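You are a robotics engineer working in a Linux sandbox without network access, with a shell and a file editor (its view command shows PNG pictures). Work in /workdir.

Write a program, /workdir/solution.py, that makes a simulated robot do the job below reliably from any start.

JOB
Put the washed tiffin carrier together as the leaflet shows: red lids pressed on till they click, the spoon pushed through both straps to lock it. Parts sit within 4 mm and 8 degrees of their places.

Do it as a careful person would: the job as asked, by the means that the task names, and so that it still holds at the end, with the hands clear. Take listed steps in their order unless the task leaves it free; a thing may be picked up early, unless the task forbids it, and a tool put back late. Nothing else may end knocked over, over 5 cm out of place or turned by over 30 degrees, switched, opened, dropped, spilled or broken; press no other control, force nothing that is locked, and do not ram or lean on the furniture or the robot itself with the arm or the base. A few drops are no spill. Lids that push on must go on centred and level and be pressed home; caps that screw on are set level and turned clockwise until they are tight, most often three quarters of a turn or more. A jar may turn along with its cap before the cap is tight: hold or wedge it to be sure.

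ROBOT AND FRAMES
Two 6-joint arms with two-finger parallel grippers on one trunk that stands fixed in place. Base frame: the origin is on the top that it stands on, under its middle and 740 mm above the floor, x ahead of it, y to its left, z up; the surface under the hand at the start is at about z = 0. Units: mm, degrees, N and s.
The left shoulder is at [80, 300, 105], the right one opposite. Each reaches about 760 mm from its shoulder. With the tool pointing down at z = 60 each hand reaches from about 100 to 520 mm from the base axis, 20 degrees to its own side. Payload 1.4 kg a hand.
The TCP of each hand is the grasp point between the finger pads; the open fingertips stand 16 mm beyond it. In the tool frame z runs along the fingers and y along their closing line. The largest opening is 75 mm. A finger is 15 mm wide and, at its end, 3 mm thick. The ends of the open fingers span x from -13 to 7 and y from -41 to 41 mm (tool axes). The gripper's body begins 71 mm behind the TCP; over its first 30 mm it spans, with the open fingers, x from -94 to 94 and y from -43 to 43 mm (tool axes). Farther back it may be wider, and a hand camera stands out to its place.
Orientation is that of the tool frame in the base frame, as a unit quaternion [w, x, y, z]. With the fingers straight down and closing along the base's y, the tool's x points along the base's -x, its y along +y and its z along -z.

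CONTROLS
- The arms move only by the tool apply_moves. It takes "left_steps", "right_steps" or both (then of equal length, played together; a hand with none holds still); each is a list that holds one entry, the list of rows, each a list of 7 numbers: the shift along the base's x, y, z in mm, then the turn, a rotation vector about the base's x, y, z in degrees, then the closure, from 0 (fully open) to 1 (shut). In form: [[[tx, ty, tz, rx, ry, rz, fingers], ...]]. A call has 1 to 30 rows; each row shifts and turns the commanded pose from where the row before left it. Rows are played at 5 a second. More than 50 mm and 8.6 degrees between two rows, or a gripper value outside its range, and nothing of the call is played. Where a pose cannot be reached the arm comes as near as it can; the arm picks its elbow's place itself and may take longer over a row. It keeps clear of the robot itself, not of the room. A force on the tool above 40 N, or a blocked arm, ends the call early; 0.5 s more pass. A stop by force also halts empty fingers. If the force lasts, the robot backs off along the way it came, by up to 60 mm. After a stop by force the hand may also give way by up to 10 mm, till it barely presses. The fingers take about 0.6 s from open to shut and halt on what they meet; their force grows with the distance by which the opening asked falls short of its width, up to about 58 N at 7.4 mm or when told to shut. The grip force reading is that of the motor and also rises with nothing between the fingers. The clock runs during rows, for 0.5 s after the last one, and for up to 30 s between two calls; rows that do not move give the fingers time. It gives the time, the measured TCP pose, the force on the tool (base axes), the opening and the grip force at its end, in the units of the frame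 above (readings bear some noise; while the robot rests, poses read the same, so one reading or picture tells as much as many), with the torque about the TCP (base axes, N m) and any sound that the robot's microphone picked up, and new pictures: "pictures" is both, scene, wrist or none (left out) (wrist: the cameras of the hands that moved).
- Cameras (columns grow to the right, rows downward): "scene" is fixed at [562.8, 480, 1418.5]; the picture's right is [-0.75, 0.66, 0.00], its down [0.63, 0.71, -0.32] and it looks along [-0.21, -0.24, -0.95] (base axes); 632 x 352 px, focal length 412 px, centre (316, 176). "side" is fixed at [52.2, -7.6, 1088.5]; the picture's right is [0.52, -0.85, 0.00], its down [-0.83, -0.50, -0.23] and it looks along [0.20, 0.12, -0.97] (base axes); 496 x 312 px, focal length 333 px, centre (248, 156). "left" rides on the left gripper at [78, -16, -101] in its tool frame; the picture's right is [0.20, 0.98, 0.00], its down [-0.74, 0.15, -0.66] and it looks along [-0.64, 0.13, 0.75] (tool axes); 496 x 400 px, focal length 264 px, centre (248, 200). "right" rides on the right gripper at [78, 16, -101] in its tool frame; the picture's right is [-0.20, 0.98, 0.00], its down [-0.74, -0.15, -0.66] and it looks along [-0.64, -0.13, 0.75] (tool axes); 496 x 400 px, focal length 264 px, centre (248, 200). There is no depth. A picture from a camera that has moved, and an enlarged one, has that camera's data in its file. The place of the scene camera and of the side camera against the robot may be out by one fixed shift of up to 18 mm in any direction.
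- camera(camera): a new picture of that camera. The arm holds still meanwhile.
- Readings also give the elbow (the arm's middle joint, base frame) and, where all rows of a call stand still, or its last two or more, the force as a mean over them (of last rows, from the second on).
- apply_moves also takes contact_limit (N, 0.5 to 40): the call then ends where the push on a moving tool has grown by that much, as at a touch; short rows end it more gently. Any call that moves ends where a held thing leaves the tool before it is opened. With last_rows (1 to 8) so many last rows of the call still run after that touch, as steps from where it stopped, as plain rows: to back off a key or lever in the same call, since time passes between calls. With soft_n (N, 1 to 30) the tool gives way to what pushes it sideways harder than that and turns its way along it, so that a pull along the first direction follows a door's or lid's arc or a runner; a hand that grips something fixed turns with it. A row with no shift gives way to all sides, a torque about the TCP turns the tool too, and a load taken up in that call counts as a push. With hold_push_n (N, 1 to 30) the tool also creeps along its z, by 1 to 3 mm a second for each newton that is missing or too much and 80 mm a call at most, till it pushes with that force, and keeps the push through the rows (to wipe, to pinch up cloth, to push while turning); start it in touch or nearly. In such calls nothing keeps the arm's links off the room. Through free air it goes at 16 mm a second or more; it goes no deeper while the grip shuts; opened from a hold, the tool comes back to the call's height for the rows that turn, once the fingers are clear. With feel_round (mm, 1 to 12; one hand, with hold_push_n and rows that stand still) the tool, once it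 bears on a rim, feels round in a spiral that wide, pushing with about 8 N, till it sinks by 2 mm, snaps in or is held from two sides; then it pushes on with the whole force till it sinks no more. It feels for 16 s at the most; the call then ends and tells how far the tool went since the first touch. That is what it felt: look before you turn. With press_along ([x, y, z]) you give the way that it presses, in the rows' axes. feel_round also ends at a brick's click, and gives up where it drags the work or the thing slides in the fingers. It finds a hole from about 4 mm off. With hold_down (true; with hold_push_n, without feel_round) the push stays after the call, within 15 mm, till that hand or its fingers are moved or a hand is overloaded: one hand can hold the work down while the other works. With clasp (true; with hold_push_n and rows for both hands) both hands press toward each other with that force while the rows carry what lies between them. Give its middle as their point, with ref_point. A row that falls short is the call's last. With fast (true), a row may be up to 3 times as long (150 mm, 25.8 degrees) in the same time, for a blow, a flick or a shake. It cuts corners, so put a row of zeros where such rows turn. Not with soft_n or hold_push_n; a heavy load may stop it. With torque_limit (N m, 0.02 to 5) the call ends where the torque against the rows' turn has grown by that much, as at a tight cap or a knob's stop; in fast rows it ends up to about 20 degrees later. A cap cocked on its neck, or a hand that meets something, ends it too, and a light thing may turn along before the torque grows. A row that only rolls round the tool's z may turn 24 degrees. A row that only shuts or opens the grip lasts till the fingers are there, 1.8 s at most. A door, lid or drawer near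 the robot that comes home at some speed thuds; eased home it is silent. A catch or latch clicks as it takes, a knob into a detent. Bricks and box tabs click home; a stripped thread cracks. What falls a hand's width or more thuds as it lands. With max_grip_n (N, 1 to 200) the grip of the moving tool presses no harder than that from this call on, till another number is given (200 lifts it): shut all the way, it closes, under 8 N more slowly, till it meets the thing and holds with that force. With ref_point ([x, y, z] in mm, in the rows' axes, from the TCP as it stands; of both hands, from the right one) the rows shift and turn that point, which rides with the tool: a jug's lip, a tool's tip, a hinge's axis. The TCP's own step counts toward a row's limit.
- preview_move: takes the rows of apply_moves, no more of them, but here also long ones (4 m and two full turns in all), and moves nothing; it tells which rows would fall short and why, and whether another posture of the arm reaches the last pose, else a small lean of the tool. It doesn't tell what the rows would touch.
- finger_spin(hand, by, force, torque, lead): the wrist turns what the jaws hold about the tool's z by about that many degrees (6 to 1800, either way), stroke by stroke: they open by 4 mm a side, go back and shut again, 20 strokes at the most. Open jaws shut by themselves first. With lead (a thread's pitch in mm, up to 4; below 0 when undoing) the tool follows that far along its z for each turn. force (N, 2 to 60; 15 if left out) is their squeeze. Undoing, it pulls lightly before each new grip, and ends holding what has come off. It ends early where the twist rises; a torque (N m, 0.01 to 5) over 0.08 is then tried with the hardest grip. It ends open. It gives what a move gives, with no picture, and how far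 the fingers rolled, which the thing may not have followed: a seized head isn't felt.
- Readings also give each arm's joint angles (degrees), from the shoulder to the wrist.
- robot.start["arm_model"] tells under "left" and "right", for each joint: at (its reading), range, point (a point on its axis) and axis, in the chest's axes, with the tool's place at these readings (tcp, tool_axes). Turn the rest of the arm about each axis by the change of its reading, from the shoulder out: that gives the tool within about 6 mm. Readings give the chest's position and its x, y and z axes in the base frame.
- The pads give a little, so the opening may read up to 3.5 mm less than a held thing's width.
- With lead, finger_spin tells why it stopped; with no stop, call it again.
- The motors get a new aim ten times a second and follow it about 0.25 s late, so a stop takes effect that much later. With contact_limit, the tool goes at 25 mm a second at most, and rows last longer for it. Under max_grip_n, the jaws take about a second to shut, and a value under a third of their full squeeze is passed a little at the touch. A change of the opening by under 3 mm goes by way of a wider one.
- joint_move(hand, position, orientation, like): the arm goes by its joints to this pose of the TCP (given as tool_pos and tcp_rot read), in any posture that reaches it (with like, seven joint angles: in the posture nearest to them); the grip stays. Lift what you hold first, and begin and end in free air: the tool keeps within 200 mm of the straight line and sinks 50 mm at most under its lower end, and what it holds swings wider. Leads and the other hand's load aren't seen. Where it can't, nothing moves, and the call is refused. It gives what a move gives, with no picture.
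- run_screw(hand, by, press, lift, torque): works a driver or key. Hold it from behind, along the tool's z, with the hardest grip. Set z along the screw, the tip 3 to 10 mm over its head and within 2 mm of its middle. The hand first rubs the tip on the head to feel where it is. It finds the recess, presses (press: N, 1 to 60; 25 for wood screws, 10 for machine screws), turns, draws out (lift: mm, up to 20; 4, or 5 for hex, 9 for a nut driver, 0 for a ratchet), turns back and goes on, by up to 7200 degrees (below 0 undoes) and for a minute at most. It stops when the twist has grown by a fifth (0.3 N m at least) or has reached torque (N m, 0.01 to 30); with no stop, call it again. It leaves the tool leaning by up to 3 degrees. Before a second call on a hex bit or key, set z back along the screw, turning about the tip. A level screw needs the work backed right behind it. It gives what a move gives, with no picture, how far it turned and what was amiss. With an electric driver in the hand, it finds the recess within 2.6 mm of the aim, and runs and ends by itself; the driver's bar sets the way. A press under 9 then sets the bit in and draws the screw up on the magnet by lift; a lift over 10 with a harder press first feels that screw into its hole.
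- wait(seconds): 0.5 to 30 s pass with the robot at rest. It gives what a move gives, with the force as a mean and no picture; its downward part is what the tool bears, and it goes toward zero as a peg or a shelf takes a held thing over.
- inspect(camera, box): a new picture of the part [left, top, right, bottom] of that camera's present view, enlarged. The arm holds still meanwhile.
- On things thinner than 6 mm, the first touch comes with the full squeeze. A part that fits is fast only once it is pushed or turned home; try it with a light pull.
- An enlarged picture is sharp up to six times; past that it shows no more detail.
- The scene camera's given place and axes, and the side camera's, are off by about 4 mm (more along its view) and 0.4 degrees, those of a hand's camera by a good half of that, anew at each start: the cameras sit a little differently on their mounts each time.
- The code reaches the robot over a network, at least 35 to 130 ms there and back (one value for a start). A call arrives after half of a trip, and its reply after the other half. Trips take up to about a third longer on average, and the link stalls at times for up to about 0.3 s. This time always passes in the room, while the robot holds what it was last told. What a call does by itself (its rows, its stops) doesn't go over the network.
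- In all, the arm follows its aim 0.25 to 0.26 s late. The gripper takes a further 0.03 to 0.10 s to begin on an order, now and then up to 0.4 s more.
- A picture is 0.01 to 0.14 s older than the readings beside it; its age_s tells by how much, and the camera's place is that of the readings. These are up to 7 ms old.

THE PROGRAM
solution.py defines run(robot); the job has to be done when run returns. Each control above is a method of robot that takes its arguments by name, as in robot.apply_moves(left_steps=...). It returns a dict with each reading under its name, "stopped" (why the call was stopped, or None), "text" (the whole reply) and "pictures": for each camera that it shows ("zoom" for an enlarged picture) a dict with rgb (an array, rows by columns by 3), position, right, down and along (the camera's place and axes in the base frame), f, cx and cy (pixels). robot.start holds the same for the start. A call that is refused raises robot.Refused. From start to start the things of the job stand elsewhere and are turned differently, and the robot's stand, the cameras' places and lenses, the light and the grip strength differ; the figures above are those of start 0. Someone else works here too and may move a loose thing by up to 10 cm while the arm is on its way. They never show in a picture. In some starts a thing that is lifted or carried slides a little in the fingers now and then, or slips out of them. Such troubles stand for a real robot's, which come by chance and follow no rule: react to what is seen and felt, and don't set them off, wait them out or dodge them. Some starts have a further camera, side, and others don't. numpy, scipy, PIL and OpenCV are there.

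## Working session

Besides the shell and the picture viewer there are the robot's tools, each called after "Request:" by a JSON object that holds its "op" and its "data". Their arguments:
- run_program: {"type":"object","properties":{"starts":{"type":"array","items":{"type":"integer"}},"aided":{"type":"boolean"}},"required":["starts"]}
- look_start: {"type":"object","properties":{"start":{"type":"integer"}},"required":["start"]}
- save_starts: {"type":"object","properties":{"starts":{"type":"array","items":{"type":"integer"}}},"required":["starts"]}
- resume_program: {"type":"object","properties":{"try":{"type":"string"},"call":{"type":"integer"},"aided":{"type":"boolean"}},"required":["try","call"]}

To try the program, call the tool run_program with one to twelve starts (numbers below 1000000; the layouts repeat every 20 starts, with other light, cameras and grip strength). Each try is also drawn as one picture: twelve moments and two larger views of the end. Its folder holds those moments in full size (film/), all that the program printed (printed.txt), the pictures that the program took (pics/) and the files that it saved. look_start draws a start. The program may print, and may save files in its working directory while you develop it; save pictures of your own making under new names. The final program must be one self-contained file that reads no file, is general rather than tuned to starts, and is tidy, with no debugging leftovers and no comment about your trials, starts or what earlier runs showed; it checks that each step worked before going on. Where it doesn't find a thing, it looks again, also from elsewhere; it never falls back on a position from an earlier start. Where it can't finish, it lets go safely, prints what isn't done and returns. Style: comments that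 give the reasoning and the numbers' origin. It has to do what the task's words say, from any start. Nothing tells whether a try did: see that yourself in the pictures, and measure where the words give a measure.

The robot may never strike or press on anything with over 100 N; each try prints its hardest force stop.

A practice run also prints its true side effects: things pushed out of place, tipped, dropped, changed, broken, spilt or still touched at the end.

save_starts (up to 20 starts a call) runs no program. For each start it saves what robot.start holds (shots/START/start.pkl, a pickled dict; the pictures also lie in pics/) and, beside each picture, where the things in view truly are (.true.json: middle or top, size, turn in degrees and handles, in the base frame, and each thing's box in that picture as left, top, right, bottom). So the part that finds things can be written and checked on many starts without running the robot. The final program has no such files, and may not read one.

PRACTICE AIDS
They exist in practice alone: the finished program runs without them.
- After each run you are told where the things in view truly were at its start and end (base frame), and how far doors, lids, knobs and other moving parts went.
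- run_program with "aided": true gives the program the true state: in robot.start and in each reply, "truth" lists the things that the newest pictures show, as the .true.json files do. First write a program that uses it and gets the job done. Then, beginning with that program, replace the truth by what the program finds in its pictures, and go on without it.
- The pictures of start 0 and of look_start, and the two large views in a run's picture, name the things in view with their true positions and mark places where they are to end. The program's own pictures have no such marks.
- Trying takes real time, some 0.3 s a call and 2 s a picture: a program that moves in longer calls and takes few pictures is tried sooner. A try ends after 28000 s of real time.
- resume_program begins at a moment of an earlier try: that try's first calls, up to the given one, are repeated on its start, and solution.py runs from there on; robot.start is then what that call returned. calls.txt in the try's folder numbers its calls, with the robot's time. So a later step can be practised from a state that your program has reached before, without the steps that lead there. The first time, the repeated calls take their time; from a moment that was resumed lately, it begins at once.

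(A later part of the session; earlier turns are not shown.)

```bash
cd /workdir && cat mock.py src/z_debug.py lg.sh; cat src/d_planning0.py
```

```text
# kinematic mock with perfect vision: python3 mock.py layouts... (V=1 verbose)
from hz import *
import hz, sys, json, time, re
os.chdir('/workdir/tmp/h')
NAMES = {'tiffin frame': FRAME, 'two-well tin': TWO_WELL_TIN, 'pickle pot': POT, 'deep grooved tin': GROOVED_TIN, 'long divider': LONG_DIVIDER, 'short divider': SHORT_DIVIDER, 'flat inner lid': FLAT_LID, 'black-knobbed lid': KNOB_LID, 'carrying handle': HANDLE, 'locking spoon': SPOON, 'pickle pot lid': POT_LID}
def truth(st):
    out = {}
    for f in glob.glob(f'/workdir/shots/{st}/pics/*.true.json'):
        for x in json.load(open(f))['things']: out[(x['name'], tuple(x['centre']))] = x
    return [(NAMES[x['name']], x['centre'], x['yaw'], x['foot_top_z'][0]) for x in out.values()]
class Mock:
    class Refused(Exception): pass
    truth = None
    def __init__(s, n):
        s.start = pickle.load(open(f'/workdir/shots/{n}/start.pkl', 'rb')); s.t = 0; s.pics = 0; s.seat = None; s.T = {}; s.w = {}; s.F = {}
        for a in SIDE:
            w, x, y, z = s.start[f'{a}_tcp_rot']; s.T[a] = pose(s.start[f'{a}_tool_pos'], Rotation.from_quat([x, y, z, w]).as_matrix()); s.w[a] = 75.
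        s.q = {a: joints_for(SIDE[a], s.T[a]) for a in SIDE}
    def reply(s):
        r = dict(stopped=None, time_s=s.t)
        for arm in s.cell.arms:
            a = arm.name; F = np.zeros(3); aim = joints_for(arm.side, s.T[a]); band = np.array([.08, .15, .15, .45, .45, .45]); s.q[a] = np.clip(s.q[a], aim - band, aim + band); T = tool_pose(arm.side, s.q[a])
            if arm.held and s.seat and s.seat.part is arm.held:
                home = s.seat.pose @ s.seat.on_way(s.seat.way, 0); off = (inverse(home) @ T @ arm.held.local)[:3, 3]; d = off @ s.seat.axis
                if d < 0 and norm(off) < 15 and s.seat.kind is not SPOON:
                    T = shifted(T, -d * UP); F = -4 * d * UP
                    if s.seat.clicks: r['heard'] = 'snap'
            x, y, z, w = Rotation.from_matrix(T[:3, :3]).as_quat(); q = joints_for(arm.side, T)
            if not np.isfinite(q).all(): raise RuntimeError('unreachable')
            r.update({f'{a}_tool_pos': T[:3, 3], f'{a}_tcp_rot': [w, x, y, z], f'{a}_joint angles': np.insert(q, 2, 0), f'{a}_grip_width': s.w[a], f'{a}_contact_force': F})
        return r
    def apply_moves(s, **k):
        for arm in s.cell.arms:
            a = arm.name
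            for row in k.get(f'{a}_steps', [[]])[0]:
                if norm(np.array(row[:3])) > 50 or norm(np.array(row[3:6])) > 8.6: raise s.Refused('row too long')
                s.T[a] = pose(s.T[a][:3, 3] + row[:3], rotation(row[3:6]) @ s.T[a][:3, :3]); s.w[a] = 75 * (1 - row[6]); s.t += .2
                if row[6] == 1: s.w[a] = max(s.target.kind.width - 1, 1.5) if not arm.held else max(arm.held.kind.width - 1, 1.5)
        s.t += .6; return s.reply()
    def preview_move(s, **k): return dict(text='every row is in reach')
    def wait(s, seconds): s.t += seconds + .1; return s.reply()
def build(n):
    m = Mock(n); cell = m.cell = Job(Spy(m)); things = truth(n); B = n in (4, 7, 9, 16, 17, 19); sh = np.array((-50, -150, 0)) * B
    lids = [(POT_LID, np.append(np.array(re.findall(r'-?[\d.]+', l.split('[')[2])[:2], float), 0), 0, None) for f in glob.glob(f'/workdir/runs/0*_start{n}/log.txt') + glob.glob(f'/workdir/runs/0*_start{n+20}/log.txt') for l in open(f) if 'found red lid' in l]
    for l in lids:
        if sum(t[0] is POT_LID for t in things) < 4 and all(norm(np.array(t[1][:2]) - l[1][:2]) > 40 for t in things): things.append(l)
    add = lambda kind, parent, T: cell.belief.add(Part(kind, parent, T), *np.zeros(6))
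    cell.trays = [add(YELLOW_TRAY, None, upright(*(370, 410, 0) + sh)), add(CREAM_TRAY, None, upright(*(370, -130 - 20 * (n == 8), 0) + sh))]
    cell.room = Part(ROOM, cell.trays[0], inverse(cell.trays[0].pose) @ upright(*(550, 150, 0) + sh))
    for kind, c, yaw, z in things:
        cell.parts.append(add(kind, None, upright(*c[:2], cell.floor_at(np.array((*c[:2], 0.)))[0] + 10 * (kind is SPOON), yaw)))
        if kind in FIXTURES: cell.parts.append(add(FIXTURES[kind], cell.parts[-1], np.eye(4)))
    while sum(p.kind is POT_LID for p in cell.parts) < 4: cell.parts.append(add(POT_LID, None, min(cell.stands(Part(POT_LID, None, np.eye(4)))[:30], key=lambda p: p[1, 3])))
    cell.everything = cell.trays + cell.parts; cell.belief.covariance *= 1e-3
    def snap(name, box=None):
        m.pics += 1; lens = cell.lenses[name]
        if box is None: return lens
        p = copy.copy(lens); k = lens.width / (box[2] - box[0]); p.f = lens.f * k; p.centre = (lens.centre - box[:2]) * k; return p
    def see(picture, camera, part, *a, **k): return cell.in_view(picture, camera, part) > 0.15
    def pick(arm, part, grip): m.target = part; return Job.pick(cell, arm, part, grip)
    def place(arm, seat):
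        m.seat = seat
        try: return Job.place(cell, arm, seat)
        finally: m.seat = None
    def refind(part): print('   REFIND', part.kind.name); cell.parts = cell.parts
    cell.snap, cell.see, cell.pick, cell.place, cell.refind, cell.survey = snap, see, pick, place, refind, lambda kinds: [cell.rest(a) for a in cell.arms]
    return cell, m
if __name__ == '__main__':
    V = int(os.environ.get('V', 0)); hz.save_state = lambda c: None
    def quiet(*a):
        t = ' '.join(str(round(x, 1) if isinstance(x, float) else x) for x in a)
        if t.startswith(('TROUBLE', 'move', 'watch')) or V and (V > 1 or not t.startswith(('    glide', '   truth', '   width'))): print('  ', t[:170])
    hz.say = quiet
    for n in map(int, sys.argv[1:]):
        t = time.process_time(); STATE['n'] = 0; cell, m = build(n)
        try: cell.assemble(cell.prepare()); r = 'DONE'
        except (Trouble, Missing) as e: r = f'FAILED {e}'
        print(n, r, 'calls', STATE['n'], 'pics', m.pics, 'robot s', round(m.t), 'cpu', round(time.process_time() - t), flush=True)

# ---------------- development only ----------------
import resource, pickle, time, sys, traceback
np.set_printoptions(suppress=True, linewidth=200, precision=2)
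LOG = open('log.txt', 'w'); STATE = dict(n=0, t=0.0, pic=0)
def say(*a): print(f"[{STATE['n']} {STATE['t']:.0f}s]", *a, file=LOG, flush=True)
class Spy:
    def __init__(s, r): s.r = r; s.start = r.start; s.Refused = r.Refused; s.truth = r.start.get('truth')
    def __getattr__(s, name):
        def call(**k):
            STATE['n'] += 1; reply = getattr(s.r, name)(**k); STATE['t'] = reply.get('time_s', STATE['t'])
            if reply.get('truth'): s.truth = reply['truth']
            odd = {a: b for a, b in reply.items() if b is not None and not (a.startswith(('left_', 'right_', 'chest')) or a in ('text', 'time_s', 'pictures', 'truth') or 'joints allow' in a or 'times; it' in a or a in ('taken', 'head pan, tilt', 'stops so far'))}
            if odd: say('  reply', str(odd)[:300])
            return reply
        return call
_snap = Cell.snap
def snap(self, name, box=None):
    p = _snap(self, name, box); p.n = STATE['n']; p.name = name; STATE['pic'] += 1; p.pic = STATE['pic']; return p
Cell.snap = snap
_see = Cell.see
def see(self, picture, camera, part, *a, **k):
    guess = self.belief.relative(part, camera)[0]; doubt = self.belief.doubt(part, camera); blockers = self.blockers(camera, part); before = part.local
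    t = time.process_time(); global fit_pose; fits = []; plain = fit_pose
    def spy(*a, **k): f = plain(*a, **k); fits.append(f); return f
    fit_pose = spy
    try: fit = _see(self, picture, camera, part, *a, **k)
    finally: fit_pose = plain
    f = fit or max((f for f in fits if f), key=lambda f: f.score, default=None); n = getattr(picture, 'n', 0)
    say(f"  see {n} {part.kind.name}:", 'OK' if fit else 'NO', *[f and f"{f.support:.2f}/{f.surprise:.0f}/{f.count}" for f in fits], f and step_between(guess, f.in_camera).round(1), 'sd', np.sqrt(np.diag(doubt))[:3].round(1))
    STATE.setdefault('sees', []).append(dict(n=n, pic=getattr(picture, 'pic', 0), cam=getattr(picture, 'name', None), joints={a.name: a.joints for a in self.arms}, part=self.parts.index(part) if part in self.parts else -1, pose=part.pose, info=f and f.information, kind=part.kind.name, guess=guess, doubt=doubt, found=f and f.in_camera, ok=bool(fit), f=picture.f, centre=picture.centre, blockers=[(describe(s), T) for s, T in blockers], guessed=Outline(picture, part.shape, guess, blockers).pixels.astype(np.float32), pixels=f and Outline(picture, part.shape, f.in_camera, blockers).pixels.astype(np.float32), matched=f and f.matched))
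    with open('sees.pkl', 'ab') as out: pickle.dump(STATE['sees'].pop(), out)
    return fit
Cell.see = see
def shapes_by_name():
    d = {k: v.shape for k, v in globals().items() if isinstance(v, Kind)}
    d.update({f'F{s}': FINGERS[s] for s in BOTH}); d.update({f'P{s}': PALMS[s] for s in BOTH}); d['RAIL'] = RAIL; return d
def describe(s):
    if isinstance(s, Placed): return next((k for k, v in shapes_by_name().items() if v is s.inner), None), s.frame
    return ('rod', s.a, s.b, s.radius) if isinstance(s, Rod) else (None, None)
_glide = Cell.glide
def glide(self, arm, tool, point=(0, 0, 0), *a, **k):
    r = _glide(self, arm, tool, point, *a, **k); s, t = arm.miss(tool, point)
    say(f"    glide {arm.name[0]} z={carry(tool, point)[2]:.1f} miss", s.round(1), round(norm(t), 1), 'F', arm.force.round(0), r or ''); return r
Cell.glide = glide
def show_truth(cell, part):
    for x in cell.robot.truth or ():
        if norm(np.array(x['centre'][:2]) - part.place[:2]) < 12 and abs(x['foot_top_z'][0] - part.place[2]) < 8: say('   truth', x['name'], x['centre'], x['yaw'], x['tilt'], x['foot_top_z'], 'belief', part.place, round(yaw_of(part.pose), 1))
def traced(cls, name):
    plain = getattr(cls, name)
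    def call(self, arm, *a, **k):
        save_state(self)
        say(name.upper(), arm.name, getattr(getattr(a[0], 'kind', None), 'name', '') if a else ''); part = arm.held
        r = plain(self, arm, *a, **k)
        if name == 'place': show_truth(self, part)
        if name == 'pick': say('   width', arm.width)
        return r
    setattr(cls, name, call)
for _n in ('pick', 'place'): traced(Handling, _n)
def save_state(cell):
    with open(f'state_{STATE["n"]:04d}.pkl', 'wb') as out: pickle.dump(dump(cell), out)
def dump(cell):
    nodes = cell.belief.nodes; ix = lambda n: None if n is None else nodes.index(n)
    return dict(cov=cell.belief.covariance, nodes=[(type(n).__name__, getattr(getattr(n, 'kind', None), 'name', None), ix(n.parent), n.local, getattr(n, 'errors', None), getattr(n, 'home', None)) for n in nodes],
                parts=[ix(p) for p in cell.parts], trays=[ix(p) for p in cell.trays], missing=[ix(p) for p in cell.missing], room=cell.room.local,
                arms=[(a.aim, a.sag, a.opening, ix(a.held)) for a in cell.arms], joints=[a.joints for a in cell.arms], widths=[a.width for a in cell.arms],
                confirmed=[ix(p) for p in cell.parts if p.confirmed], lenses={k: (v.f, v.centre, v.frame, v.rgb.shape) for k, v in cell.lenses.items()})
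def restore(cell, d):
    kinds = {v.name: v for v in globals().values() if isinstance(v, Kind)}; nodes = cell.belief.nodes
    while len(nodes) > sum(n[1] is None for n in d['nodes']): nodes.pop(); cell.posts.pop('side'); cell.lenses.pop('side')
    while len(nodes) < len(d['nodes']) and d['nodes'][len(nodes)][1] is None: cell.posts['side'] = cell.belief.add(Node(None, np.eye(4)), *np.zeros(6))
    n = nodes[-1].slot.stop; cell.belief.covariance = cell.belief.covariance[:n, :n]
    cell.everything = [cell.belief.add(Part(kinds[k], None, np.eye(4)), *np.zeros(6)) for _, k, *_ in d['nodes'][len(nodes):]]
    for n, (_, _, parent, local, errors, home) in zip(nodes, d['nodes']):
        if errors is not None: n.errors, n.home = errors, home; n.set_joints(n.joints)
        else: n.parent, n.local = None if parent is None else nodes[parent], local
    cell.belief.covariance = d['cov']; cell.parts, cell.trays, cell.missing = ([nodes[k] for k in d[key]] for key in ('parts', 'trays', 'missing')); cell.room = Part(ROOM, cell.trays[0], d['room'])
    for a, (aim, sag, opening, held) in zip(cell.arms, d['arms']): a.aim, a.sag, a.opening, a.held = aim, sag, opening, None if held is None else nodes[held]
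    for a, q, w in zip(cell.arms, d.get('joints', ()), d.get('widths', ())): a.links.set_joints(q); a.width = w
    for k in d.get('confirmed', d['parts']): nodes[k].confirmed = True
    for k, (f, c, T, shape) in d.get('lenses', {}).items(): cell.lenses[k] = Picture(dict(rgb=np.zeros(shape, np.uint8), f=f, cx=c[0] + .5, cy=c[1] + .5, position=T[:3, 3], right=T[:3, 0], down=T[:3, 1], along=T[:3, 2]))
_put = Job.put
def put(self, seat):
    for part in self.parts if STATE.get('resumed') else ():
        if part.kind is seat.kind and part.parent is seat.base and norm(part.place - seat.pose[:3, 3]) < 18: seat.part = part; return part
    save_state(self); say('PUT', seat.kind.name, 'cpu', round(time.process_time()), 'MB', resource.getrusage(0).ru_maxrss // 1024); return _put(self, seat)
Job.put = put
def resumed(robot, run, call):
    class Start:
        start = pickle.load(open(f'/workdir/shots/{int(run.split("start")[1]) % 20}/start.pkl', 'rb'))
    cell = Job(Start); restore(cell, pickle.load(open(f'/workdir/runs/{run}/state_{call:04d}.pkl', 'rb')))
    cell.robot = Spy(robot); STATE.update(n=call, resumed=True)
    return cell, next(p for p in cell.parts if p.kind is FRAME)
#!/bin/bash
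# lg.sh run [from call] [to call] : compact log
d=$(ls -d /workdir/runs/$1* | head -1)
awk -v a=${2:-0} -v b=${3:-99999} '{n=substr($1,2)+0; if ($1 ~ /^\[/ && n>=a && n<=b) print}' $d/log.txt | sed -E -e 's/  */ /g' -e 's/\[ /[/g' -e 's/ \]/]/g' -e 's/^\[([0-9]*) [0-9]*s\]/\1/' -e 's/(\.[0-9]{2})[0-9]{3,}/\1/g' | cut -c1-${W:-170}

# ======================================================================================
# Keeping clear: the arm as balls, the room as solids, and ways between them
# ======================================================================================

FINGERS = {side: finger_shape(side) for side in BOTH}
PALMS = {side: palm_shape(side) for side in BOTH}
# The fingertips go into tight places and are covered finely, the rest more loosely.
FINGER_BALLS = np.vstack([balls_round(solid, slack) for solid, slack in zip(FINGERS[1].solids, (1.6, 3.5, 7.0))])
PALM_BALLS = {side: np.vstack([balls_round(solid, 7.0) for solid in PALMS[side].solids]) for side in BOTH}
MM_PER_DEGREE = np.array([8.0, 8.0, 7.0, 4.5, 3.2, 2.5])  # how far each joint swings the far end of the hand
CLEAR = 30.0  # clearances are worked out up to this
ROOMY = 24.0  # with this much the arm may go at full pace
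AMPLE = 8.0  # close to the parts, more clearance than this is no better
HOPELESS = -3.0  # the balls stand out of the hand by 2 to 7 mm, so a slight overlap need not be a touch


def link_rods(side, joints):
    """End points and radii of upper arm, elbow, forearm, wrist link and the motor of joint 5.

    The forearm is set off by 60 mm, and that motor stands out by 100 mm along its axis.
    """
    shoulder, elbow, knuckle, wrist, _ = arm_points(side, joints)
    axis = unit(np.cross(UP, (wrist - arm_foot(side)) * [1, 1, 0]))
    along, bend = unit(knuckle - elbow), np.radians(ELBOW_STRAIGHT)
    bump = elbow + 60 * (np.sin(bend) * along + np.cos(bend) * np.cross(along, axis))
    motor = wrist + 72 * np.cross(unit(wrist - knuckle), axis)
    return [(shoulder, elbow, 46.0), (elbow, bump, 55.0), (bump, knuckle, 40.0), (knuckle, wrist, 42.0), (wrist, motor, 43.0)]


class Obstacles:
    """Solids in the base frame, sorted out by their bounds before any exact distance is taken."""

    def __init__(self, solids):
        self.solids = list(solids)
        self.low, self.high = np.array([solid.bounds for solid in self.solids]).transpose(1, 0, 2)

    def clearance(self, middles, radii):
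        """For each of several sets of balls, the least gap to anything."""
        gaps = np.full(middles.shape[:2], CLEAR)
        reach = radii + CLEAR
        low, high = (middles - reach[:, None]).transpose(2, 0, 1), (middles + reach[:, None]).transpose(2, 0, 1)
        near = ((low.min(axis=2).T[:, None] < self.high) & (high.max(axis=2).T[:, None] > self.low)).all(axis=2)
        for index in np.flatnonzero(near.any(axis=0)):
            sets = np.flatnonzero(near[:, index])
            close = np.ones((len(sets), len(radii)), bool)
            for axis in range(3):
                close &= (low[axis, sets] < self.high[index, axis]) & (high[axis, sets] > self.low[index, axis])
            which, ball = np.nonzero(close)
            if len(ball):
                gap = self.solids[index].distance(middles[sets[which], ball]) - radii[ball]
                gaps[sets[which], ball] = np.minimum(gaps[sets[which], ball], gap)
        return gaps.min(axis=1)


class Reach:
    """What one arm can do among obstacles, with a given opening and load (balls in the tool's axes).

    Joint angles are meant as the arm reads them; `offsets` and `mount` turn them into the true pose.
    `shunned` are postures in which the arm has met something that the solids don't show.
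    """

    def __init__(self, side, offsets, mount, solids, opening, load=None, shunned=()):
        self.side, self.offsets, self.mount, self.shunned = side, offsets, mount, shunned
        self.obstacles, self.keep_out = Obstacles(solids), Obstacles(KEEP_OUT)
        fingers = [FINGER_BALLS * (1, s, 1, 1) + (0, s * opening / 2, 0, 0) for s in BOTH]
        self.balls = np.vstack(fingers + [PALM_BALLS[side]] + ([] if load is None else [load]))
        # The wrist motor is always close to the forearm; what sticks out may swing into the own arm.
        self.outer = norm(self.balls[:, :3] - (-44, 0, -166)) > 110

    def joints(self, tools):
        return joints_for(self.side, inverse(self.mount) @ tools) - self.offsets

    def tools(self, joints):
        return self.mount @ tool_pose(self.side, joints + self.offsets)

    def room(self, joints):
        return np.minimum(joint_room(joints), joint_room(joints + self.offsets))

    def clearance(self, joints):
        """The least gap (mm) between arm, hand or load and anything else, for a stack of postures."""
        return np.concatenate([self._clearance(joints[k:k + 100]) for k in range(0, len(joints), 100)] + [[]])

    def _clearance(self, joints):
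        hand = carry(self.tools(joints), self.balls[:, :3])
        gap = self.obstacles.clearance(hand, self.balls[:, 3])
        rods = link_rods(self.side, joints + self.offsets)
        shares = [np.linspace(0.45, 1, 5), np.array([1.0]), np.linspace(0.15, 1, 7), np.array([1.0]), np.array([0.5, 1.0])]
        links = np.concatenate([a[:, None] + share[:, None] * (b - a)[:, None]
                                for (a, b, _), share in zip(rods, shares)], axis=1)
        radii = np.concatenate([[rod[2]] * len(share) for rod, share in zip(rods, shares)])
        gap = np.minimum(gap, self.obstacles.clearance(carry(self.mount, links), radii))
        as_read = np.concatenate([carry(tool_pose(self.side, joints), self.balls[::2, :3]), links], axis=1)
        spare = self.keep_out.clearance(as_read, np.append(self.balls[::2, 3], radii) + KEEP_OUT_MARGIN)
        gap = np.minimum(gap, np.maximum(spare, spare / 3))  # a refusal does no harm, so a doubtful posture is worth a try
        outer, sizes = hand[:, self.outer][:, ::3], self.balls[self.outer, 3][::3]
        for (a, b, radius), spare in ((rods[0], 15), (rods[2], -10)):
            own = segment_gap(outer, a[:, None], b[:, None]) - sizes - radius - spare
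            gap = np.minimum(gap, own.min(axis=1))
        for posture in self.shunned:
            gap = np.minimum(gap, norm((joints - posture) * MM_PER_DEGREE) / 2.5 - 2)
        # Near joint 1's axis a small step of the wrist would swing the whole arm round.
        return np.minimum(gap, norm((rods[3][1] - arm_foot(self.side))[:, :2]) - 70)

    def ease(self, tools):
        """For rows of tool poses: the least clearance along each row, less a toll near the joints' limits.

        An elbow that is nearly straight has to swing far for a small step, which makes the hand unsteady.
        Where the hand has met something before, it had better come from quite another side.
        """
        joints = self.joints(tools)
        room, bend = self.room(joints).min(axis=1), joints[..., 2].min(axis=1) - JOINT_LOW[2]
        gaps = np.where(room > 1, 1.5 * AMPLE, -np.inf)
        for k in range(tools.shape[1]):
            alive = gaps > HOPELESS
            gaps[alive] = np.minimum(gaps[alive], self.clearance(joints[alive, k]))
        tolls = np.maximum(3.5 * (4.5 - room), (22 - bend) / 3).clip(0)
        for posture in self.shunned:
            steps = inverse(self.tools(posture)) @ tools[:, 0]
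            tolls += AMPLE * (norm(steps[:, :3, 3]) < 70) * np.exp(-(norm(rotation_vector(steps)) / 35) ** 2)
        return np.where(gaps > HOPELESS, gaps - tolls, -np.inf)

    def lead(self, start):
        """Postures that lead out of a tight place, along the straight line of the tool with most room."""
        if self.clearance(start[None])[0] >= ROOMY:
            return [start]
        ways = unit([way for way in itertools.product((-1, 0, 1), (-1, 0, 1), (0, 1)) if any(way)])
        tool = self.tools(start)
        flat = upright(0, 0, 0, yaw_of(tool))[:3, :3]
        joints = self.joints(np.array([[shifted(tool, flat @ way * far) for far in range(10, 170, 10)] for way in ways]))
        gaps = np.full(joints.shape[:2], -np.inf)
        within = self.room(joints) > 1
        gaps[within] = self.clearance(joints[within])
        least = np.minimum.accumulate(gaps, axis=1)
        worths = np.minimum(least, 12) + np.minimum(gaps, ROOMY + 2) / 2 - np.arange(gaps.shape[1]) / 20
        way, far = np.unravel_index(np.argmax(worths), worths.shape)
        if not np.isfinite(worths[way, far]):
            return [start]
        return [start, *joints[way, far % 7:far + 1:7]]

    def route(self, start, goal):
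        """Postures that lead from start to goal in straight joint moves, or None."""
        ends = self.clearance(np.array([start, goal]))
        if self.clearance(np.linspace(start, goal, int(norm((goal - start) * MM_PER_DEGREE) / 10) + 3)).min() >= min(ends.min(), ROOMY) - 1 > 8:
            return [start, goal]
        first, last = self.lead(start), self.lead(goal)
        middle = self.way(first[-1], last[-1], ROOMY) or self.way(first[-1], last[-1], 10.0)
        return middle and first[:-1] + middle + last[-2::-1]

    def way(self, start, goal, margin):
        """Postures that lead from start to goal with a margin, or None.

        Two trees of free moves grow toward each other. Next to its ends, which may lie in tight
        places, the way needs only as much room as these have.
        """
        ends = np.array([start, goal])
        tight = self.clearance(ends)
        tight = np.minimum(0.8 * tight, tight - 1)

        def free_part(a, b):
            """How much of the move from a to b is free (0 to 1)."""
            shares = np.linspace(0, 1, int(norm((b - a) * MM_PER_DEGREE) / 14) + 2)[1:]
            for first in range(0, len(shares), 24):
                joints = a + shares[first:first + 24, None] * (b - a)
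                needed = (tight + 0.1 * norm((joints[:, None] - ends) * MM_PER_DEGREE)).min(axis=1)
                blocked = np.flatnonzero(self.clearance(joints) < np.minimum(needed, margin))
                if len(blocked):
                    return shares[first + blocked[0] - 1] if first + blocked[0] else 0.0
            return 1.0

        def grow(tree, aim):
            branch = min(tree, key=lambda chain: norm((chain[-1] - aim) * MM_PER_DEGREE))
            share = free_part(branch[-1], aim)
            if share > 0:
                tree.append(branch + [branch[-1] + (share if share == 1 else 0.8 * share) * (aim - branch[-1])])
            return share

        rng = np.random.default_rng(0)
        trees, aim = ([[start]], [[goal]]), goal
        for attempt in range(600):
            first, second = trees[attempt % 2], trees[1 - attempt % 2]
            if grow(first, aim) > 0 and grow(second, first[-1][-1]) == 1:
                chain = trees[0][-1] + trees[1][-1][-2::-1]
                break
            spread = rng.choice([60, 150, 300]) / MM_PER_DEGREE
            aim = second[rng.integers(len(second))][-1] + rng.normal(size=6) * spread
            aim = np.clip(aim, JOINT_LOW + 2 + np.abs(self.offsets), JOINT_HIGH - 2 - np.abs(self.offsets))
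        else:
            return None
        for _ in range(12 if len(chain) > 2 else 0):  # cut corners
            (i, j), (u, v) = np.sort(rng.choice(len(chain) - 1, 2, replace=False)), rng.random(2)
            a, b = chain[i] + u * (chain[i + 1] - chain[i]), chain[j] + v * (chain[j + 1] - chain[j])
            if free_part(a, b) == 1:
                chain = chain[:i + 1] + [a, b] + chain[j + 1:]
        short, at = [chain[0]], 0
        while at < len(chain) - 1:
            at = next(k for k in range(len(chain) - 1, at, -1) if k == at + 1 or free_part(chain[at], chain[k]) == 1)
            short.append(chain[at])
        return short
```

```bash
cd /workdir && W=140 ./lg.sh 033_start87 1080 1330 | head -150
```

```text
1080 glide r z=53.5 miss [0.4 0.1 -0.3] 0.3 F [1. 0. 1.] 
1081 glide r z=41.7 miss [0.4 -0. -0.1] 0.3 F [1. 0. 2.] 
1083 see 1083 spoon: OK 0.98/3/155 [-1.2 -0.7 -0.3 0. 0. 0.2] sd [1.2 0.7 1.7]
1084 glide r z=41.4 miss [-0.6 0. -0.4] 0.4 F [0. -1. 1.] 
1085 glide r z=31.6 miss [0.1 0.7 0.9] 0.3 F [0. 0. 3.] 
1086 glide r z=28.6 miss [-0.5 -0.3 0.5] 0.5 F [0. 1. 2.] 
1088 glide r z=57.9 miss [-1.4 -1.9 0.4] 1.0 F [-0. -1. -2.] 
1089 glide r z=87.9 miss [-0.8 -0.5 0.3] 0.3 F [-1. -1. -2.] 
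1089 width 7.9
1089 PLACE right spoon
1091 see 1091 spoon: OK 0.98/10/76 0.99/5/78 [-4.2 0.8 -3.3 0.9 2.4 0.7] sd [1.8 1.2 1.3]
1091 way 0 0 9.12
1094 see 1094 spoon: OK 0.97/2/78 [-0.3 0.2 -0.6 0.5 -0. 0.1] sd [1.3 0.2 1.]
1095 glide r z=71.0 miss [-0.6 -0.5 0.3] 0.4 F [-2. -5. -2.] 
1096 glide r z=53.0 miss [0. 0.7 -0.4] 0.1 F [0. -0. 2.] 
1097 glide r z=35.0 miss [0.2 0. 0.1] 0.3 F [-1. 0. 2.] 
1098 glide r z=17.0 miss [0.1 0.4 -0.4] 0.2 F [0. 1. 2.] 
1100 see 1100 spoon: OK 0.97/1/77 [-0.2 0. 0.6 0.4 -0.1 -0.1] sd [1.2 0.2 0.9]
1101 glide r z=15.0 miss [0.3 0.8 -0.1] 0.3 F [-2. -2. 0.] 
1102 glide r z=13.0 miss [0.3 -0.6 -0.6] 0.2 F [-0. -1. 2.] 
1103 glide r z=11.0 miss [-0.5 -0.8 -0.5] 0.2 F [-0. -0. 2.] 
1104 glide r z=9.0 miss [-0.4 0.5 -0.6] 0.3 F [1. -1. 2.] 
1105 glide r z=7.0 miss [1.2 0.7 0.2] 0.4 F [0. 1. 1.] 
1108 glide r z=53.8 miss [-0.6 0.1 0.9] 0.3 F [1. 1. -3.] 
1109 glide r z=83.8 miss [-0.5 -0.2 0.2] 0.3 F [0. -0. -2.] 
1111 see 1111 spoon: OK 0.94/3/156 [3.5 0.4 -0.7 0. -0.3 0.4] sd [2.4 2.4 0.8]
1111 after True [-0.18 3.17 0.14 0.37]
1111 fetch spoon right lack 0.0 seat [-inf 11.02] [200.79 -60.63 10.82] tilt 34.0 [87.53 -0. 11.38]
1111 PICK right spoon
1116 see 1116 spoon: OK 0.78/4/216 0.77/0/216 [-1.8 -0.3 0.6 -0. -0.3 0.2] sd [1.4 1. 0.8]
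1117 glide r z=83.0 miss [-0.5 0.3 -0.5] 0.6 F [-2. -2. -2.] 
1118 glide r z=68.5 miss [1.2 0.5 -1.2] 0.5 F [-0. 0. 1.] 
1119 glide r z=54.0 miss [-0. 0.2 0.6] 0.3 F [-1. 1. 2.] 
1120 glide r z=39.6 miss [0.2 0.1 -0.2] 0.2 F [-0. -0. 2.] 
1122 see 1122 spoon: NO 0.56/1/212 0.60/2/212 [-4.5 0.4 -0.8 -0. -0.4 -0.1] sd [1. 0.7 0.7]
1122 TROUBLE the spoon isn't where it was
1124 glide r z=58.4 miss [-0.9 -0.7 -0.8] 0.5 F [-0. 0. -3.] 
1125 glide r z=78.4 miss [-1.4 -1. 0.] 0.3 F [1. 0. -2.] 
1129 found spoon [202. -61. 10.] -50 0.9
1129 fetch spoon right lack 8.51 seat [-inf 11.01] [202.17 -61.24 10.11] tilt 42.0 [88.52 -0. 10.77]
1129 move spoon left 0.0 [244.41 126. 11.] -130.03 0
1129 PICK left spoon
1133 see 1133 spoon: OK 0.93/4/165 [1.9 1.5 0.6 0.1 -0.1 1.] sd [1.8 1.3 5.]
1134 glide l z=82.6 miss [-1.5 -0.7 -0.1] 0.4 F [-2. 3. -2.] 
1135 glide l z=68.0 miss [-0.8 1. -1.5] 0.4 F [1. 1. 2.] 
1136 glide l z=53.4 miss [-0.6 -0.9 -0.5] 0.3 F [1. -0. 2.] 
1137 glide l z=38.9 miss [-1.3 -0.4 1.9] 0.3 F [1. 0. 2.] 
1139 see 1139 spoon: OK 0.91/4/174 [0.9 -0.9 -0.4 0. -0.1 -0.2] sd [1.1 0.6 1.2]
1140 glide l z=38.5 miss [-0.6 0.9 -0.3] 0.3 F [-2. 6. -1.] 
1141 glide l z=38.5 miss [-0.8 -0.7 0.7] 0.4 F [1. -3. 2.] 
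1142 glide l z=38.5 miss [0. -0.4 0.3] 0.4 F [1. -1. -0.] 
1143 glide l z=25.2 miss [-0.2 -0.3 -1.2] 0.3 F [0. -0. 2.] 
1144 glide l z=22.2 miss [0.9 -0.8 0.] 0.2 F [1. -1. 2.] 
1145 glide l z=22.2 miss [-0.3 -0.1 0.] 0.4 F [-2. 5. -0.] 
1147 glide l z=52.8 miss [-0.9 1.9 -0.1] 0.1 F [1. -1. -3.] 
1148 glide l z=82.8 miss [0.2 1.5 0.5] 0.3 F [-0. -1. -4.] 
1148 width 7.9
1148 PLACE left spoon
1150 see 1150 spoon: OK 0.92/28/75 0.91/8/76 [1.5 1.1 -3.3 1.4 -6.2 -0.4] sd [1.8 0.6 1.1]
1150 way 0 0 4.51
1154 see 1154 spoon: OK 0.95/5/75 [-0.2 0.3 -1.5 0.2 -0.5 -0.1] sd [1.4 0.2 0.8]
1155 glide l z=71.0 miss [-1. 0.3 0.6] 0.4 F [0. -1. -2.] 
1156 glide l z=53.0 miss [-0.6 -0.4 -0.9] 0.3 F [0. 1. 1.] 
1157 glide l z=35.0 miss [0.1 -0.7 -0.6] 0.2 F [1. 0. 2.] 
1158 glide l z=17.0 miss [0.4 -0.5 -0.1] 0.2 F [-0. 1. 2.] 
1160 see 1160 spoon: OK 0.96/5/75 [-0.8 0.1 -0.7 -0.3 0.3 0.2] sd [1.4 0.2 0.7]
1161 glide l z=15.0 miss [-1. 0.7 -0.9] 0.1 F [1. -1. 2.] 
1162 glide l z=13.0 miss [-0.6 1.5 -0.8] 0.2 F [1. 1. 2.] 
1163 glide l z=11.0 miss [-0.1 -0.2 0.1] 0.1 F [-0. -1. 1.] 
1164 glide l z=9.0 miss [0.1 -0.7 0.2] 0.4 F [-4. 2. -0.] 
1165 glide l z=7.0 miss [-0. -0.6 -1.4] 0.4 F [1. -2. 6.] 
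1168 glide l z=57.0 miss [-1.9 0.1 -1.1] 0.4 F [-1. 0. -3.] 
1169 glide l z=87.0 miss [-1.8 0.8 -0.2] 0.4 F [0. 0. -2.] 
1171 see 1171 spoon: OK 0.94/3/166 [-2.3 0. -0.4 0. -0.4 0.6] sd [2.3 2.3 0.8]
1171 after True [-0.11 2.27 0.25 0.6]
1171 fetch spoon right lack 0.0 seat [-inf 11.06] [245.73 127.22 10.89] tilt 42.0 [88.52 -0. 10.77]
1171 PICK right spoon
1176 see 1176 spoon: OK 0.84/2/213 0.87/12/213 [0.2 0.7 1.4 0.2 -0.1 0.] sd [1.6 1.5 1.3]
1177 glide r z=82.3 miss [-1.4 -0.8 -0.9] 0.5 F [-0. -4. -1.] 
1178 glide r z=67.9 miss [-0.6 2.4 0.9] 0.6 F [-1. 1. 1.] 
1179 glide r z=53.4 miss [0.7 0.8 0.8] 0.4 F [0. -0. 3.] 
1180 glide r z=38.9 miss [0. 1.1 0.1] 0.5 F [0. -1. 3.] 
1182 see 1182 spoon: OK 0.81/14/209 0.79/3/209 [0.2 -0.6 -1.3 0.1 -1.4 0.3] sd [1.2 1. 1.]
1183 glide r z=39.7 miss [-0.2 -2.5 -2.6] 1.0 F [-1. -3. -2.] 
1184 glide r z=39.7 miss [-0.3 -1.9 -2.2] 0.6 F [-1. 1. 0.] 
1185 glide r z=39.7 miss [0.4 0.3 -0.4] 0.5 F [0. 3. 0.] 
1186 glide r z=26.1 miss [1.2 3.2 1.6] 0.9 F [-1. -1. 2.] 
1187 glide r z=23.1 miss [0.1 0.6 -0.] 0.3 F [-1. -1. 3.] 
1189 glide r z=53.3 miss [-0.6 -2.7 0.9] 0.2 F [1. -1. -3.] 
1190 glide r z=83.3 miss [-0.3 -1.2 0.7] 0.3 F [0. 0. -4.] 
1190 width 24.8
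1190 PLACE right spoon
1192 see 1192 spoon: OK 0.71/4/161 0.70/2/159 [-0.8 -0.7 -0.2 3. -0.5 0.8] sd [1.7 3.3 2.7]
1192 way 3 0 12.0
1195 see 1195 handle: OK 0.70/3/276 0.70/1/276 [-0.1 1.1 -1.2 0.2 -0.4 -0.1] sd [1.8 2.5 2.6]
1195 see 1195 knobbed lid: OK 0.70/0/175 [0.3 -0.4 -0.1 -0.1 -0.1 -0.] sd [0.7 1.4 0.5]
1195 see 1195 frame: OK 0.85/4/408 [-2. -0.1 0.1 -0. 0.1 -0.2] sd [1.3 0.6 0.3]
1195 way 3 0 12.0
1196 watch 45 1.31
1199 see 1199 spoon: OK 0.73/7/164 0.75/1/174 [-1.5 0.3 -1.2 0.7 -0.6 -0.2] sd [1.3 0.3 0.6]
1199 see 1199 knobbed lid: OK 0.64/2/122 0.65/1/114 [1.6 0.6 -1.6 -0.2 0.1 -0.3] sd [1.7 1.2 1.8]
1199 see 1199 frame: OK 0.90/3/298 [-0.4 -0.8 0. -0.2 0. 0.] sd [1.1 0.5 0.3]
1200 see 1200 handle: OK 0.81/0/372 0.80/0/372 [-0.6 -0. 0. -0. -0.2 -0.2] sd [2.7 2.6 2.8]
1200 see 1200 knobbed lid: OK 0.78/2/192 [0.5 1.1 0. -0. 0. 0.] sd [0.8 1. 0.3]
1200 see 1200 frame: OK 0.83/3/165 [-0.7 0.5 0.2 0. -0.1 -0.1] sd [0.6 0.9 0.3]
1200 see 1200 spoon: OK 0.82/9/88 [-1.3 0.5 -0.6 -0.4 -0.5 -0.1] sd [1.3 1.1 0.6]
1201 glide r z=170.1 miss [1.3 -2.2 1.4] 0.6 F [1. 2. 2.] 
1202 glide r z=170.1 miss [0.3 -0.3 0.8] 0.3 F [-0. 1. 1.] 
1203 glide r z=170.1 miss [-1.1 3.4 -0.3] 0.5 F [-3. 0. 2.] 
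1205 see 1205 spoon: OK 0.73/2/172 0.73/0/168 [-0.4 -0. -0.2 0.1 0. -0.1] sd [1. 0.2 0.4]
1205 see 1205 knobbed lid: NO 0.61/2/108 0.67/4/100 [-0.6 5. -2.5 -0.1 -0.3 -0.7] sd [1.8 1.2 1.8]
1205 see 1205 frame: OK 0.86/2/305 [-1.4 -1.6 -1.9 -0.2 0.3 -0.2] sd [1.5 2.1 1.8]
1206 see 1206 handle: OK 0.80/4/375 0.81/1/371 [0.3 0.1 -0.3 0. 0. -0.] sd [0.3 0.6 0.2]
1206 see 1206 knobbed lid: OK 0.82/7/190 [-0.2 0.4 -0.2 -0. -0.1 -0.] sd [0.4 0.4 0.2]
1206 see 1206 frame: OK 0.81/1/167 [0.2 0.2 -0. -0. -0. 0.1] sd [0.3 0.6 0.2]
1206 see 1206 spoon: OK 0.85/11/105 [-0.4 0.5 -1.3 -0.8 -0.1 -0.1] sd [1.3 0.9 0.6]
1207 glide r z=170.1 miss [1.1 -0.2 0.4] 0.6 F [0. 1. -3.] 
1208 glide r z=170.1 miss [-0.1 0. 0.2] 0.6 F [1. -1. -3.] 
1209 glide r z=170.1 miss [-1.5 2.2 -1.2] 0.6 F [-3. 1. 2.] 
1210 glide r z=170.1 miss [-1.3 0.8 -0.5] 0.4 F [-1. 0. 2.] 
1211 glide r z=170.1 miss [-0.5 -0.6 -0.9] 0.3 F [-1. 1. 1.] 
1212 glide r z=170.1 miss [-0.4 -0.6 -1.1] 0.3 F [-1. 1. 1.] 
1213 glide r z=170.1 miss [-0.6 0. -1.] 0.2 F [-1. 0. 1.] 
1214 glide r z=170.1 miss [0.3 0.4 -0.6] 0.1 F [-1. -1. 1.] 
1215 glide r z=170.1 miss [-0.2 1. 0.6] 0.3 F [-3. 1. 2.] 
1216 glide r z=170.1 miss [-0.6 1.2 0.5] 0.3 F [-3. 1. 2.] 
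1217 glide r z=170.1 miss [-0.1 -0.3 0.8] 0.2 F [-3. 0. 3.] 
1219 see 1219 spoon: OK 0.73/2/180 0.75/1/190 [-0.4 -0. -0.2 0.2 0. -0.1] sd [0.9 0.1 0.4]
1219 see 1219 knobbed lid: NO 0.60/1/86 0.59/1/87 [1.2 0.2 -1.8 -0.3 0. -0.2] sd [1.9 1.4 1.9]
1219 see 1219 handle: OK 0.70/2/76 [-0.2 -0.8 -1.1 -0.2 -0.1 -0.3] sd [1.2 2. 1.9]
1219 see 1219 frame: OK 0.91/4/318 [-1.9 0.1 -0.4 0.1 0.2 0.1] sd [1.4 0.9 0.3]
1220 see 1220 handle: OK 0.80/2/368 0.80/1/368 [0.3 0.1 0.2 -0. -0. 0.] sd [0.5 0.6 0.1]
1220 see 1220 knobbed lid: OK 0.80/3/193 [0.2 0.3 0.2 0. -0.1 -0.] sd [0.4 0.4 0.1]
1220 see 1220 frame: OK 0.77/1/161 [0. 0. 0.2 0. -0. -0.] sd [0.3 0.5 0.1]
1220 see 1220 spoon: OK 0.80/6/106 [-0.7 0. -0.2 0. -0.4 -0.] sd [1.1 0.7 0.4]
1220 enter 156.2 0 False [145.65 2.3 0.22 0.43] [145.65 -0.44 2.26 0.15 -0.16 0.43]
1221 glide r z=170.1 miss [0.3 0.6 1.3] 0.2 F [-2. 0. 3.] 
1223 see 1223 spoon: OK 0.74/3/177 [0. -0. -0.5 0.2 -0.3 0.] sd [0.8 0.1 0.4]
1223 see 1223 knobbed lid: NO 0.53/1/89 0.60/0/82 [-0.2 0.5 -0.9 -0.2 0. 0.3] sd [1.4 1. 1.4]
1223 see 1223 handle: OK 0.80/1/73 [-0.2 0.5 -0.6 -0.2 -0. 0.1] sd [1. 1.4 1.4]
1223 see 1223 frame: OK 0.89/1/317 [-0.2 0.3 -0. 0.2 0.1 0.1] sd [1.1 0.8 0.3]
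1224 see 1224 handle: OK 0.81/0/357 0.82/0/357 [-0.2 0.1 -0.3 0.1 0. -0.] sd [1. 1. 1.]
1224 see 1224 knobbed lid: OK 0.83/1/194 [0. 0.1 0. -0. -0.1 0.] sd [0.6 0.5 0.2]
1224 see 1224 frame: OK 0.77/1/160 [-0. 0.3 0.1 0. -0.1 0.] sd [0.4 0.7 0.2]
1224 see 1224 spoon: OK 0.78/1/129 [-0.5 0.1 -0.2 0. 0.1 0.] sd [1. 0.7 0.4]
1224 slid [2.01 -0.3 -2.55 -0.7 -1.46 -0.25]
1225 glide r z=170.1 miss [1.5 0.1 0.3] 0.4 F [-2. 1. 2.] 
1227 see 1227 spoon: OK 0.68/1/165 [-0.1 0.1 0.1 0.2 0.1 0.] sd [0.6 0.1 0.4]
1227 see 1227 knobbed lid: OK 0.68/0/67 [0.2 0.1 -0.3 -0.1 0. -0.] sd [1.3 1. 1.3]
1227 see 1227 handle: OK 0.71/5/80 [-0.2 0.2 0.4 -0.3 0.1 0.2] sd [0.9 0.4 0.2]
```

```bash
cd /workdir && W=150 ./lg.sh 033_start87 1227 1400 | grep -v -E 'knobbed lid|handle:' | head -120; sed -n 1262,1270p runs/033_start87/calls.txt | cut -c1-400
```

```text
1227 see 1227 spoon: OK 0.68/1/165 [-0.1 0.1 0.1 0.2 0.1 0.] sd [0.6 0.1 0.4]
1227 see 1227 frame: OK 0.88/2/332 [-0.1 0.5 -0. 0.2 0. -0.1] sd [0.9 0.5 0.2]
1228 see 1228 frame: OK 0.78/0/161 [0. 0.1 0.1 0. -0. -0.] sd [0.3 0.5 0.1]
1228 see 1228 spoon: OK 0.74/3/146 [-0.1 0.2 -0.1 -0.1 -0.3 0.] sd [0.8 0.6 0.3]
1229 glide r z=170.1 miss [-0.3 0.7 -0.2] 0.2 F [-1. 1. 1.] 
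1231 see 1231 spoon: OK 0.71/1/151 [-0.1 0. 0. 0.2 0.1 -0.] sd [0.6 0.1 0.4]
1231 see 1231 frame: OK 0.84/10/300 [2.7 0.2 0.7 0. -0.2 0.] sd [1.1 0.8 0.3]
1232 see 1232 frame: OK 0.80/0/160 [-0. 0.1 0. 0. -0. 0.] sd [0.2 0.5 0.1]
1232 see 1232 spoon: OK 0.79/22/168 [-0.9 0. -1.5 0. -0.4 0.] sd [0.8 0.5 0.3]
1233 glide r z=170.1 miss [-0.5 -0.1 0.9] 0.3 F [-0. -0. 1.] 
1235 see 1235 spoon: OK 0.73/1/134 [-0.1 0.1 0.3 0.1 0.2 -0.] sd [0.5 0.1 0.4]
1235 see 1235 frame: OK 0.86/3/344 [-0.8 1. -0.1 0.3 0.1 -0.] sd [1. 0.8 0.3]
1236 see 1236 frame: OK 0.79/0/162 [0. 0.1 0. -0. -0. 0.] sd [0.2 0.4 0.1]
1236 see 1236 spoon: OK 0.81/7/180 [1.5 0. -0. -0.1 -0.4 -0.] sd [1.1 0.4 0.3]
1237 glide r z=170.1 miss [0.6 -0.6 1.2] 0.2 F [-3. -1. -2.] 
1239 see 1239 spoon: OK 0.59/1/110 [-0. 0. 0. 0.1 0.1 -0.] sd [0.5 0.1 0.4]
1239 see 1239 frame: OK 0.86/10/362 [-2.9 -0.4 -0.6 -0. 0.3 0.] sd [1.1 0.8 0.3]
1240 see 1240 frame: OK 0.81/0/162 [0. 0.1 0.1 -0. -0. 0.] sd [0.2 0.4 0.1]
1240 see 1240 spoon: OK 0.79/1/186 [0.4 0.1 0.3 -0. -0. 0.] sd [1.1 0.4 0.3]
1241 glide r z=170.1 miss [1. -0.1 0.1] 0.3 F [-2. -3. -3.] 
1243 see 1243 spoon: OK 0.56/4/101 [-0. -0.2 -0.5 0.1 -0.3 -0.] sd [0.5 0.1 0.4]
1243 see 1243 frame: OK 0.86/4/346 [-1.5 0.4 -0.3 0.2 0.2 -0.] sd [1. 0.7 0.3]
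1244 see 1244 frame: OK 0.78/1/160 [0.1 0.1 0.1 -0. 0. 0.] sd [0.1 0.3 0.1]
1244 see 1244 spoon: OK 0.76/5/196 [1.3 -0. 0.6 0. -0. 0.] sd [1. 0.3 0.3]
1245 glide r z=170.1 miss [1. -0.7 -1.1] 0.3 F [-2. -1. -0.] 
1247 see 1247 spoon: OK 0.52/6/101 [-0.1 -0. 0. 0. 0.3 -0.1] sd [0.4 0.1 0.4]
1247 see 1247 frame: OK 0.89/3/256 [-1.1 0.5 -0.4 0.2 0.2 -0.1] sd [1.1 0.8 0.3]
1248 see 1248 frame: OK 0.80/1/159 [0.1 0.1 0.1 -0. 0. 0.] sd [0.1 0.3 0.1]
1248 see 1248 spoon: OK 0.73/16/195 [0.6 -0.1 -0.8 0. -0.8 0.] sd [1. 0.3 0.3]
1250 see 1250 spoon: NO 0.48/11/106 [-0.1 -0.3 -1.2 0. -0.6 0.] sd [0.4 0.1 0.4]
1250 see 1250 frame: OK 0.89/1/260 [-0.4 0.1 -0.1 0.1 0.1 0.] sd [0.5 0.2 0.2]
1251 see 1251 frame: OK 0.83/1/160 [0.1 0. 0.1 -0. 0. 0.] sd [0.1 0.3 0.1]
1251 see 1251 spoon: OK 0.76/8/194 [2.2 -0.1 -0.5 0.1 -0.3 0.] sd [0.9 0.2 0.4]
1252 glide r z=170.1 miss [0.2 -0.8 -0.5] 0.1 F [0. 2. 1.] 
1253 glide r z=170.1 miss [-0.5 -0.2 -0.7] 0.1 F [-1. 0. 1.] 
1254 glide r z=170.1 miss [0. -0.8 -0.7] 0.3 F [-2. -1. -2.] 
1255 glide r z=170.1 miss [-0.2 0.9 0.3] 0.1 F [-2. -1. -2.] 
1256 glide r z=170.1 miss [1. 1.3 1.6] 0.5 F [-6. -4. -2.] 
1257 glide r z=170.1 miss [2.3 2.3 3.7] 0.8 F [-7. -2. 5.] 
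1258 glide r z=170.1 miss [2.6 3. 3.8] 0.9 F [-6. -3. 2.] 
1260 see 1260 spoon: NO 0.41/2/97 [0. -0.1 0. 0.1 0.1 -0.1] sd [0.4 0.1 0.4]
1260 see 1260 frame: OK 0.86/16/236 [1.8 1.8 0.1 0.7 -0.4 0.6] sd [1.3 0.9 0.3]
1261 see 1261 frame: OK 0.79/1/161 [0.2 0. 0.1 -0. 0. 0.1] sd [0.2 0.4 0.1]
1261 see 1261 spoon: OK 0.81/12/185 [2. -0. 1.1 0.1 0.8 -0.1] sd [1.1 0.4 0.4]
1261 enter 22.90 0 True [22.02 0.33 0.1 0.21] [22.02 0.1 -0.31 0.1 -0.01 0.21]
1262 glide r z=170.1 miss [-0.7 -1. -1.9] 0.6 F [3. 2. -2.] 
1264 see 1264 spoon: NO 0.20/2/88 [0.1 0. -0.3 0. 0. 0.] sd [0.4 0.1 0.4]
1264 see 1264 frame: NO 0.77/63/225 [-1.1 2.8 -0.9 0.4 0.2 -0.6] sd [0.8 0.6 0.3]
1265 see 1265 frame: OK 0.72/5/160 [0.3 0. 0. -0. 0. -0.2] sd [0.2 0.3 0.1]
1265 see 1265 spoon: OK 0.56/23/200 [-0.7 -0.2 -0.4 -0. 0.9 -0.1] sd [1. 0.3 0.5]
1266 reply {'stopped': 'stopped in row 1 (right hand): the held thing left the tool; the commanded pose is now the measured one', 'stopped in row 1 (r
1267 TROUBLE the spoon isn't where it was
1269 glide l z=249.3 miss [-3.5 1.3 -2.4] 0.8 F [-1. 1. -4.] 
1270 glide l z=269.3 miss [-0.9 1.1 -2.2] 0.3 F [-0. 1. -4.] 
1272 glide r z=200.4 miss [0.1 -1.5 0.7] 0.3 F [-0. -3. -3.] 
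1273 glide r z=220.4 miss [-0.1 -0.2 -0.7] 0.6 F [-0. -2. -4.] 
1262 1593.9 s apply_moves
1263 1595.0 s wait
1264 1595.1 s camera
1265 1596.0 s inspect
1266 1597.4 s apply_moves
1267 1598.5 s wait
1268 1599.7 s apply_moves
1269 1600.9 s apply_moves
1270 1602.2 s apply_moves
```

```bash
cd /workdir && grep -n "held thing" runs/03*_start*/log.txt | cut -c1-260; grep -c "" runs/033_start81/log.txt; W=150 ./lg.sh 033_start81 1050 1150 | grep -v "glide" | head -80
```

```text
runs/033_start81/log.txt:1141:[1079 1350s]   reply {'stopped': 'stopped in row 3 (left hand): the held thing left the tool; the commanded pose is now the measured one', 'stopped in row 3 (left hand)': 'the held thing left the tool; the commanded pose is now th
runs/033_start81/log.txt:1167:[1111 1388s]   reply {'stopped': 'stopped in row 3 (left hand): the held thing left the tool; the commanded pose is now the measured one', 'stopped in row 3 (left hand)': 'the held thing left the tool; the commanded pose is now th
runs/033_start81/log.txt:1192:[1140 1422s]   reply {'stopped': 'stopped in row 1 (left hand): the held thing left the tool; the commanded pose is now the measured one', 'stopped in row 1 (left hand)': 'the held thing left the tool; the commanded pose is now th
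runs/033_start87/log.txt:1335:[1266 1597s]   reply {'stopped': 'stopped in row 1 (right hand): the held thing left the tool; the commanded pose is now the measured one', 'stopped in row 1 (right hand)': 'the held thing left the tool; the commanded pose is now 
1473
1054 reply {'heard': 'snap'}
1060 PUT knobbed lid cpu 94 MB 252
1060 fetch knobbed lid left lack 0.0 seat [11.8 10.76] [450.15 489.95 4.] tilt 20.00 [-3.08 0. 27.93]
1060 PICK left knobbed lid
1064 see 1064 knobbed lid: OK 0.97/1/227 [-1. -0.2 0.4 0. -0.1 0.] sd [1.8 1.8 0.8]
1069 see 1069 knobbed lid: OK 0.93/2/267 [-0.2 -0.5 0.2 0. -0.2 0.] sd [0.7 0.6 0.7]
1079 reply {'stopped': 'stopped in row 3 (left hand): the held thing left the tool; the commanded pose is now the measured one', 'stopped in row 3 (le
1080 TROUBLE the knobbed lid isn't where it was
1086 found knobbed lid [451. 492. 4.] 0 0.91
1086 fetch knobbed lid left lack 0.0 seat [11.8 10.76] [451.35 491.6 4.] tilt 20.00 [-3.08 0. 27.93]
1086 PICK left knobbed lid
1090 see 1090 knobbed lid: OK 0.96/1/214 [-1.1 0.1 0.2 0.1 -0.1 0.] sd [1.8 1.7 0.8]
1097 see 1097 knobbed lid: OK 0.93/1/269 [-0.1 -0.3 0.2 -0.1 -0.2 0.] sd [0.8 0.7 0.7]
1111 reply {'stopped': 'stopped in row 3 (left hand): the held thing left the tool; the commanded pose is now the measured one', 'stopped in row 3 (le
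1112 TROUBLE the knobbed lid isn't where it was
1118 found knobbed lid [451. 492. 4.] 0 0.92
1118 fetch knobbed lid left lack 0.0 seat [11.8 10.76] [450.79 491.95 4.] tilt 20.00 [-3.08 0. 27.93]
1118 PICK left knobbed lid
1122 see 1122 knobbed lid: OK 0.96/0/217 [-0.5 -0.2 0.3 -0. -0.1 0.] sd [1.7 1.7 0.8]
1128 see 1128 knobbed lid: OK 0.94/1/268 [-0. -0.2 0.3 -0.1 -0.2 0.] sd [0.7 0.6 0.6]
1137 width 29.8
1137 PLACE left knobbed lid
1139 see 1139 knobbed lid: NO 0.15/16/251 0.18/5/250 [-2.9 -0.3 8.8 -0.8 0.7 0.9] sd [1.7 0.8 0.9]
1139 TROUBLE the knobbed lid isn't seen in the hand
1140 reply {'stopped': 'stopped in row 1 (left hand): the held thing left the tool; the commanded pose is now the measured one', 'stopped in row 1 (le
1141 fetch knobbed lid left lack 0.0 seat [11.8 10.76] [450.39 492.57 64.12] tilt 20.00 [-3.08 0. 27.93]
1141 PICK left knobbed lid
1145 see 1145 knobbed lid: NO 0.21/6/225 0.49/23/166 [-33. -6.3 -0.9 3.3 1.5 -4.2] sd [1.8 1. 1.]
1145 TROUBLE the knobbed lid isn't where it was
```

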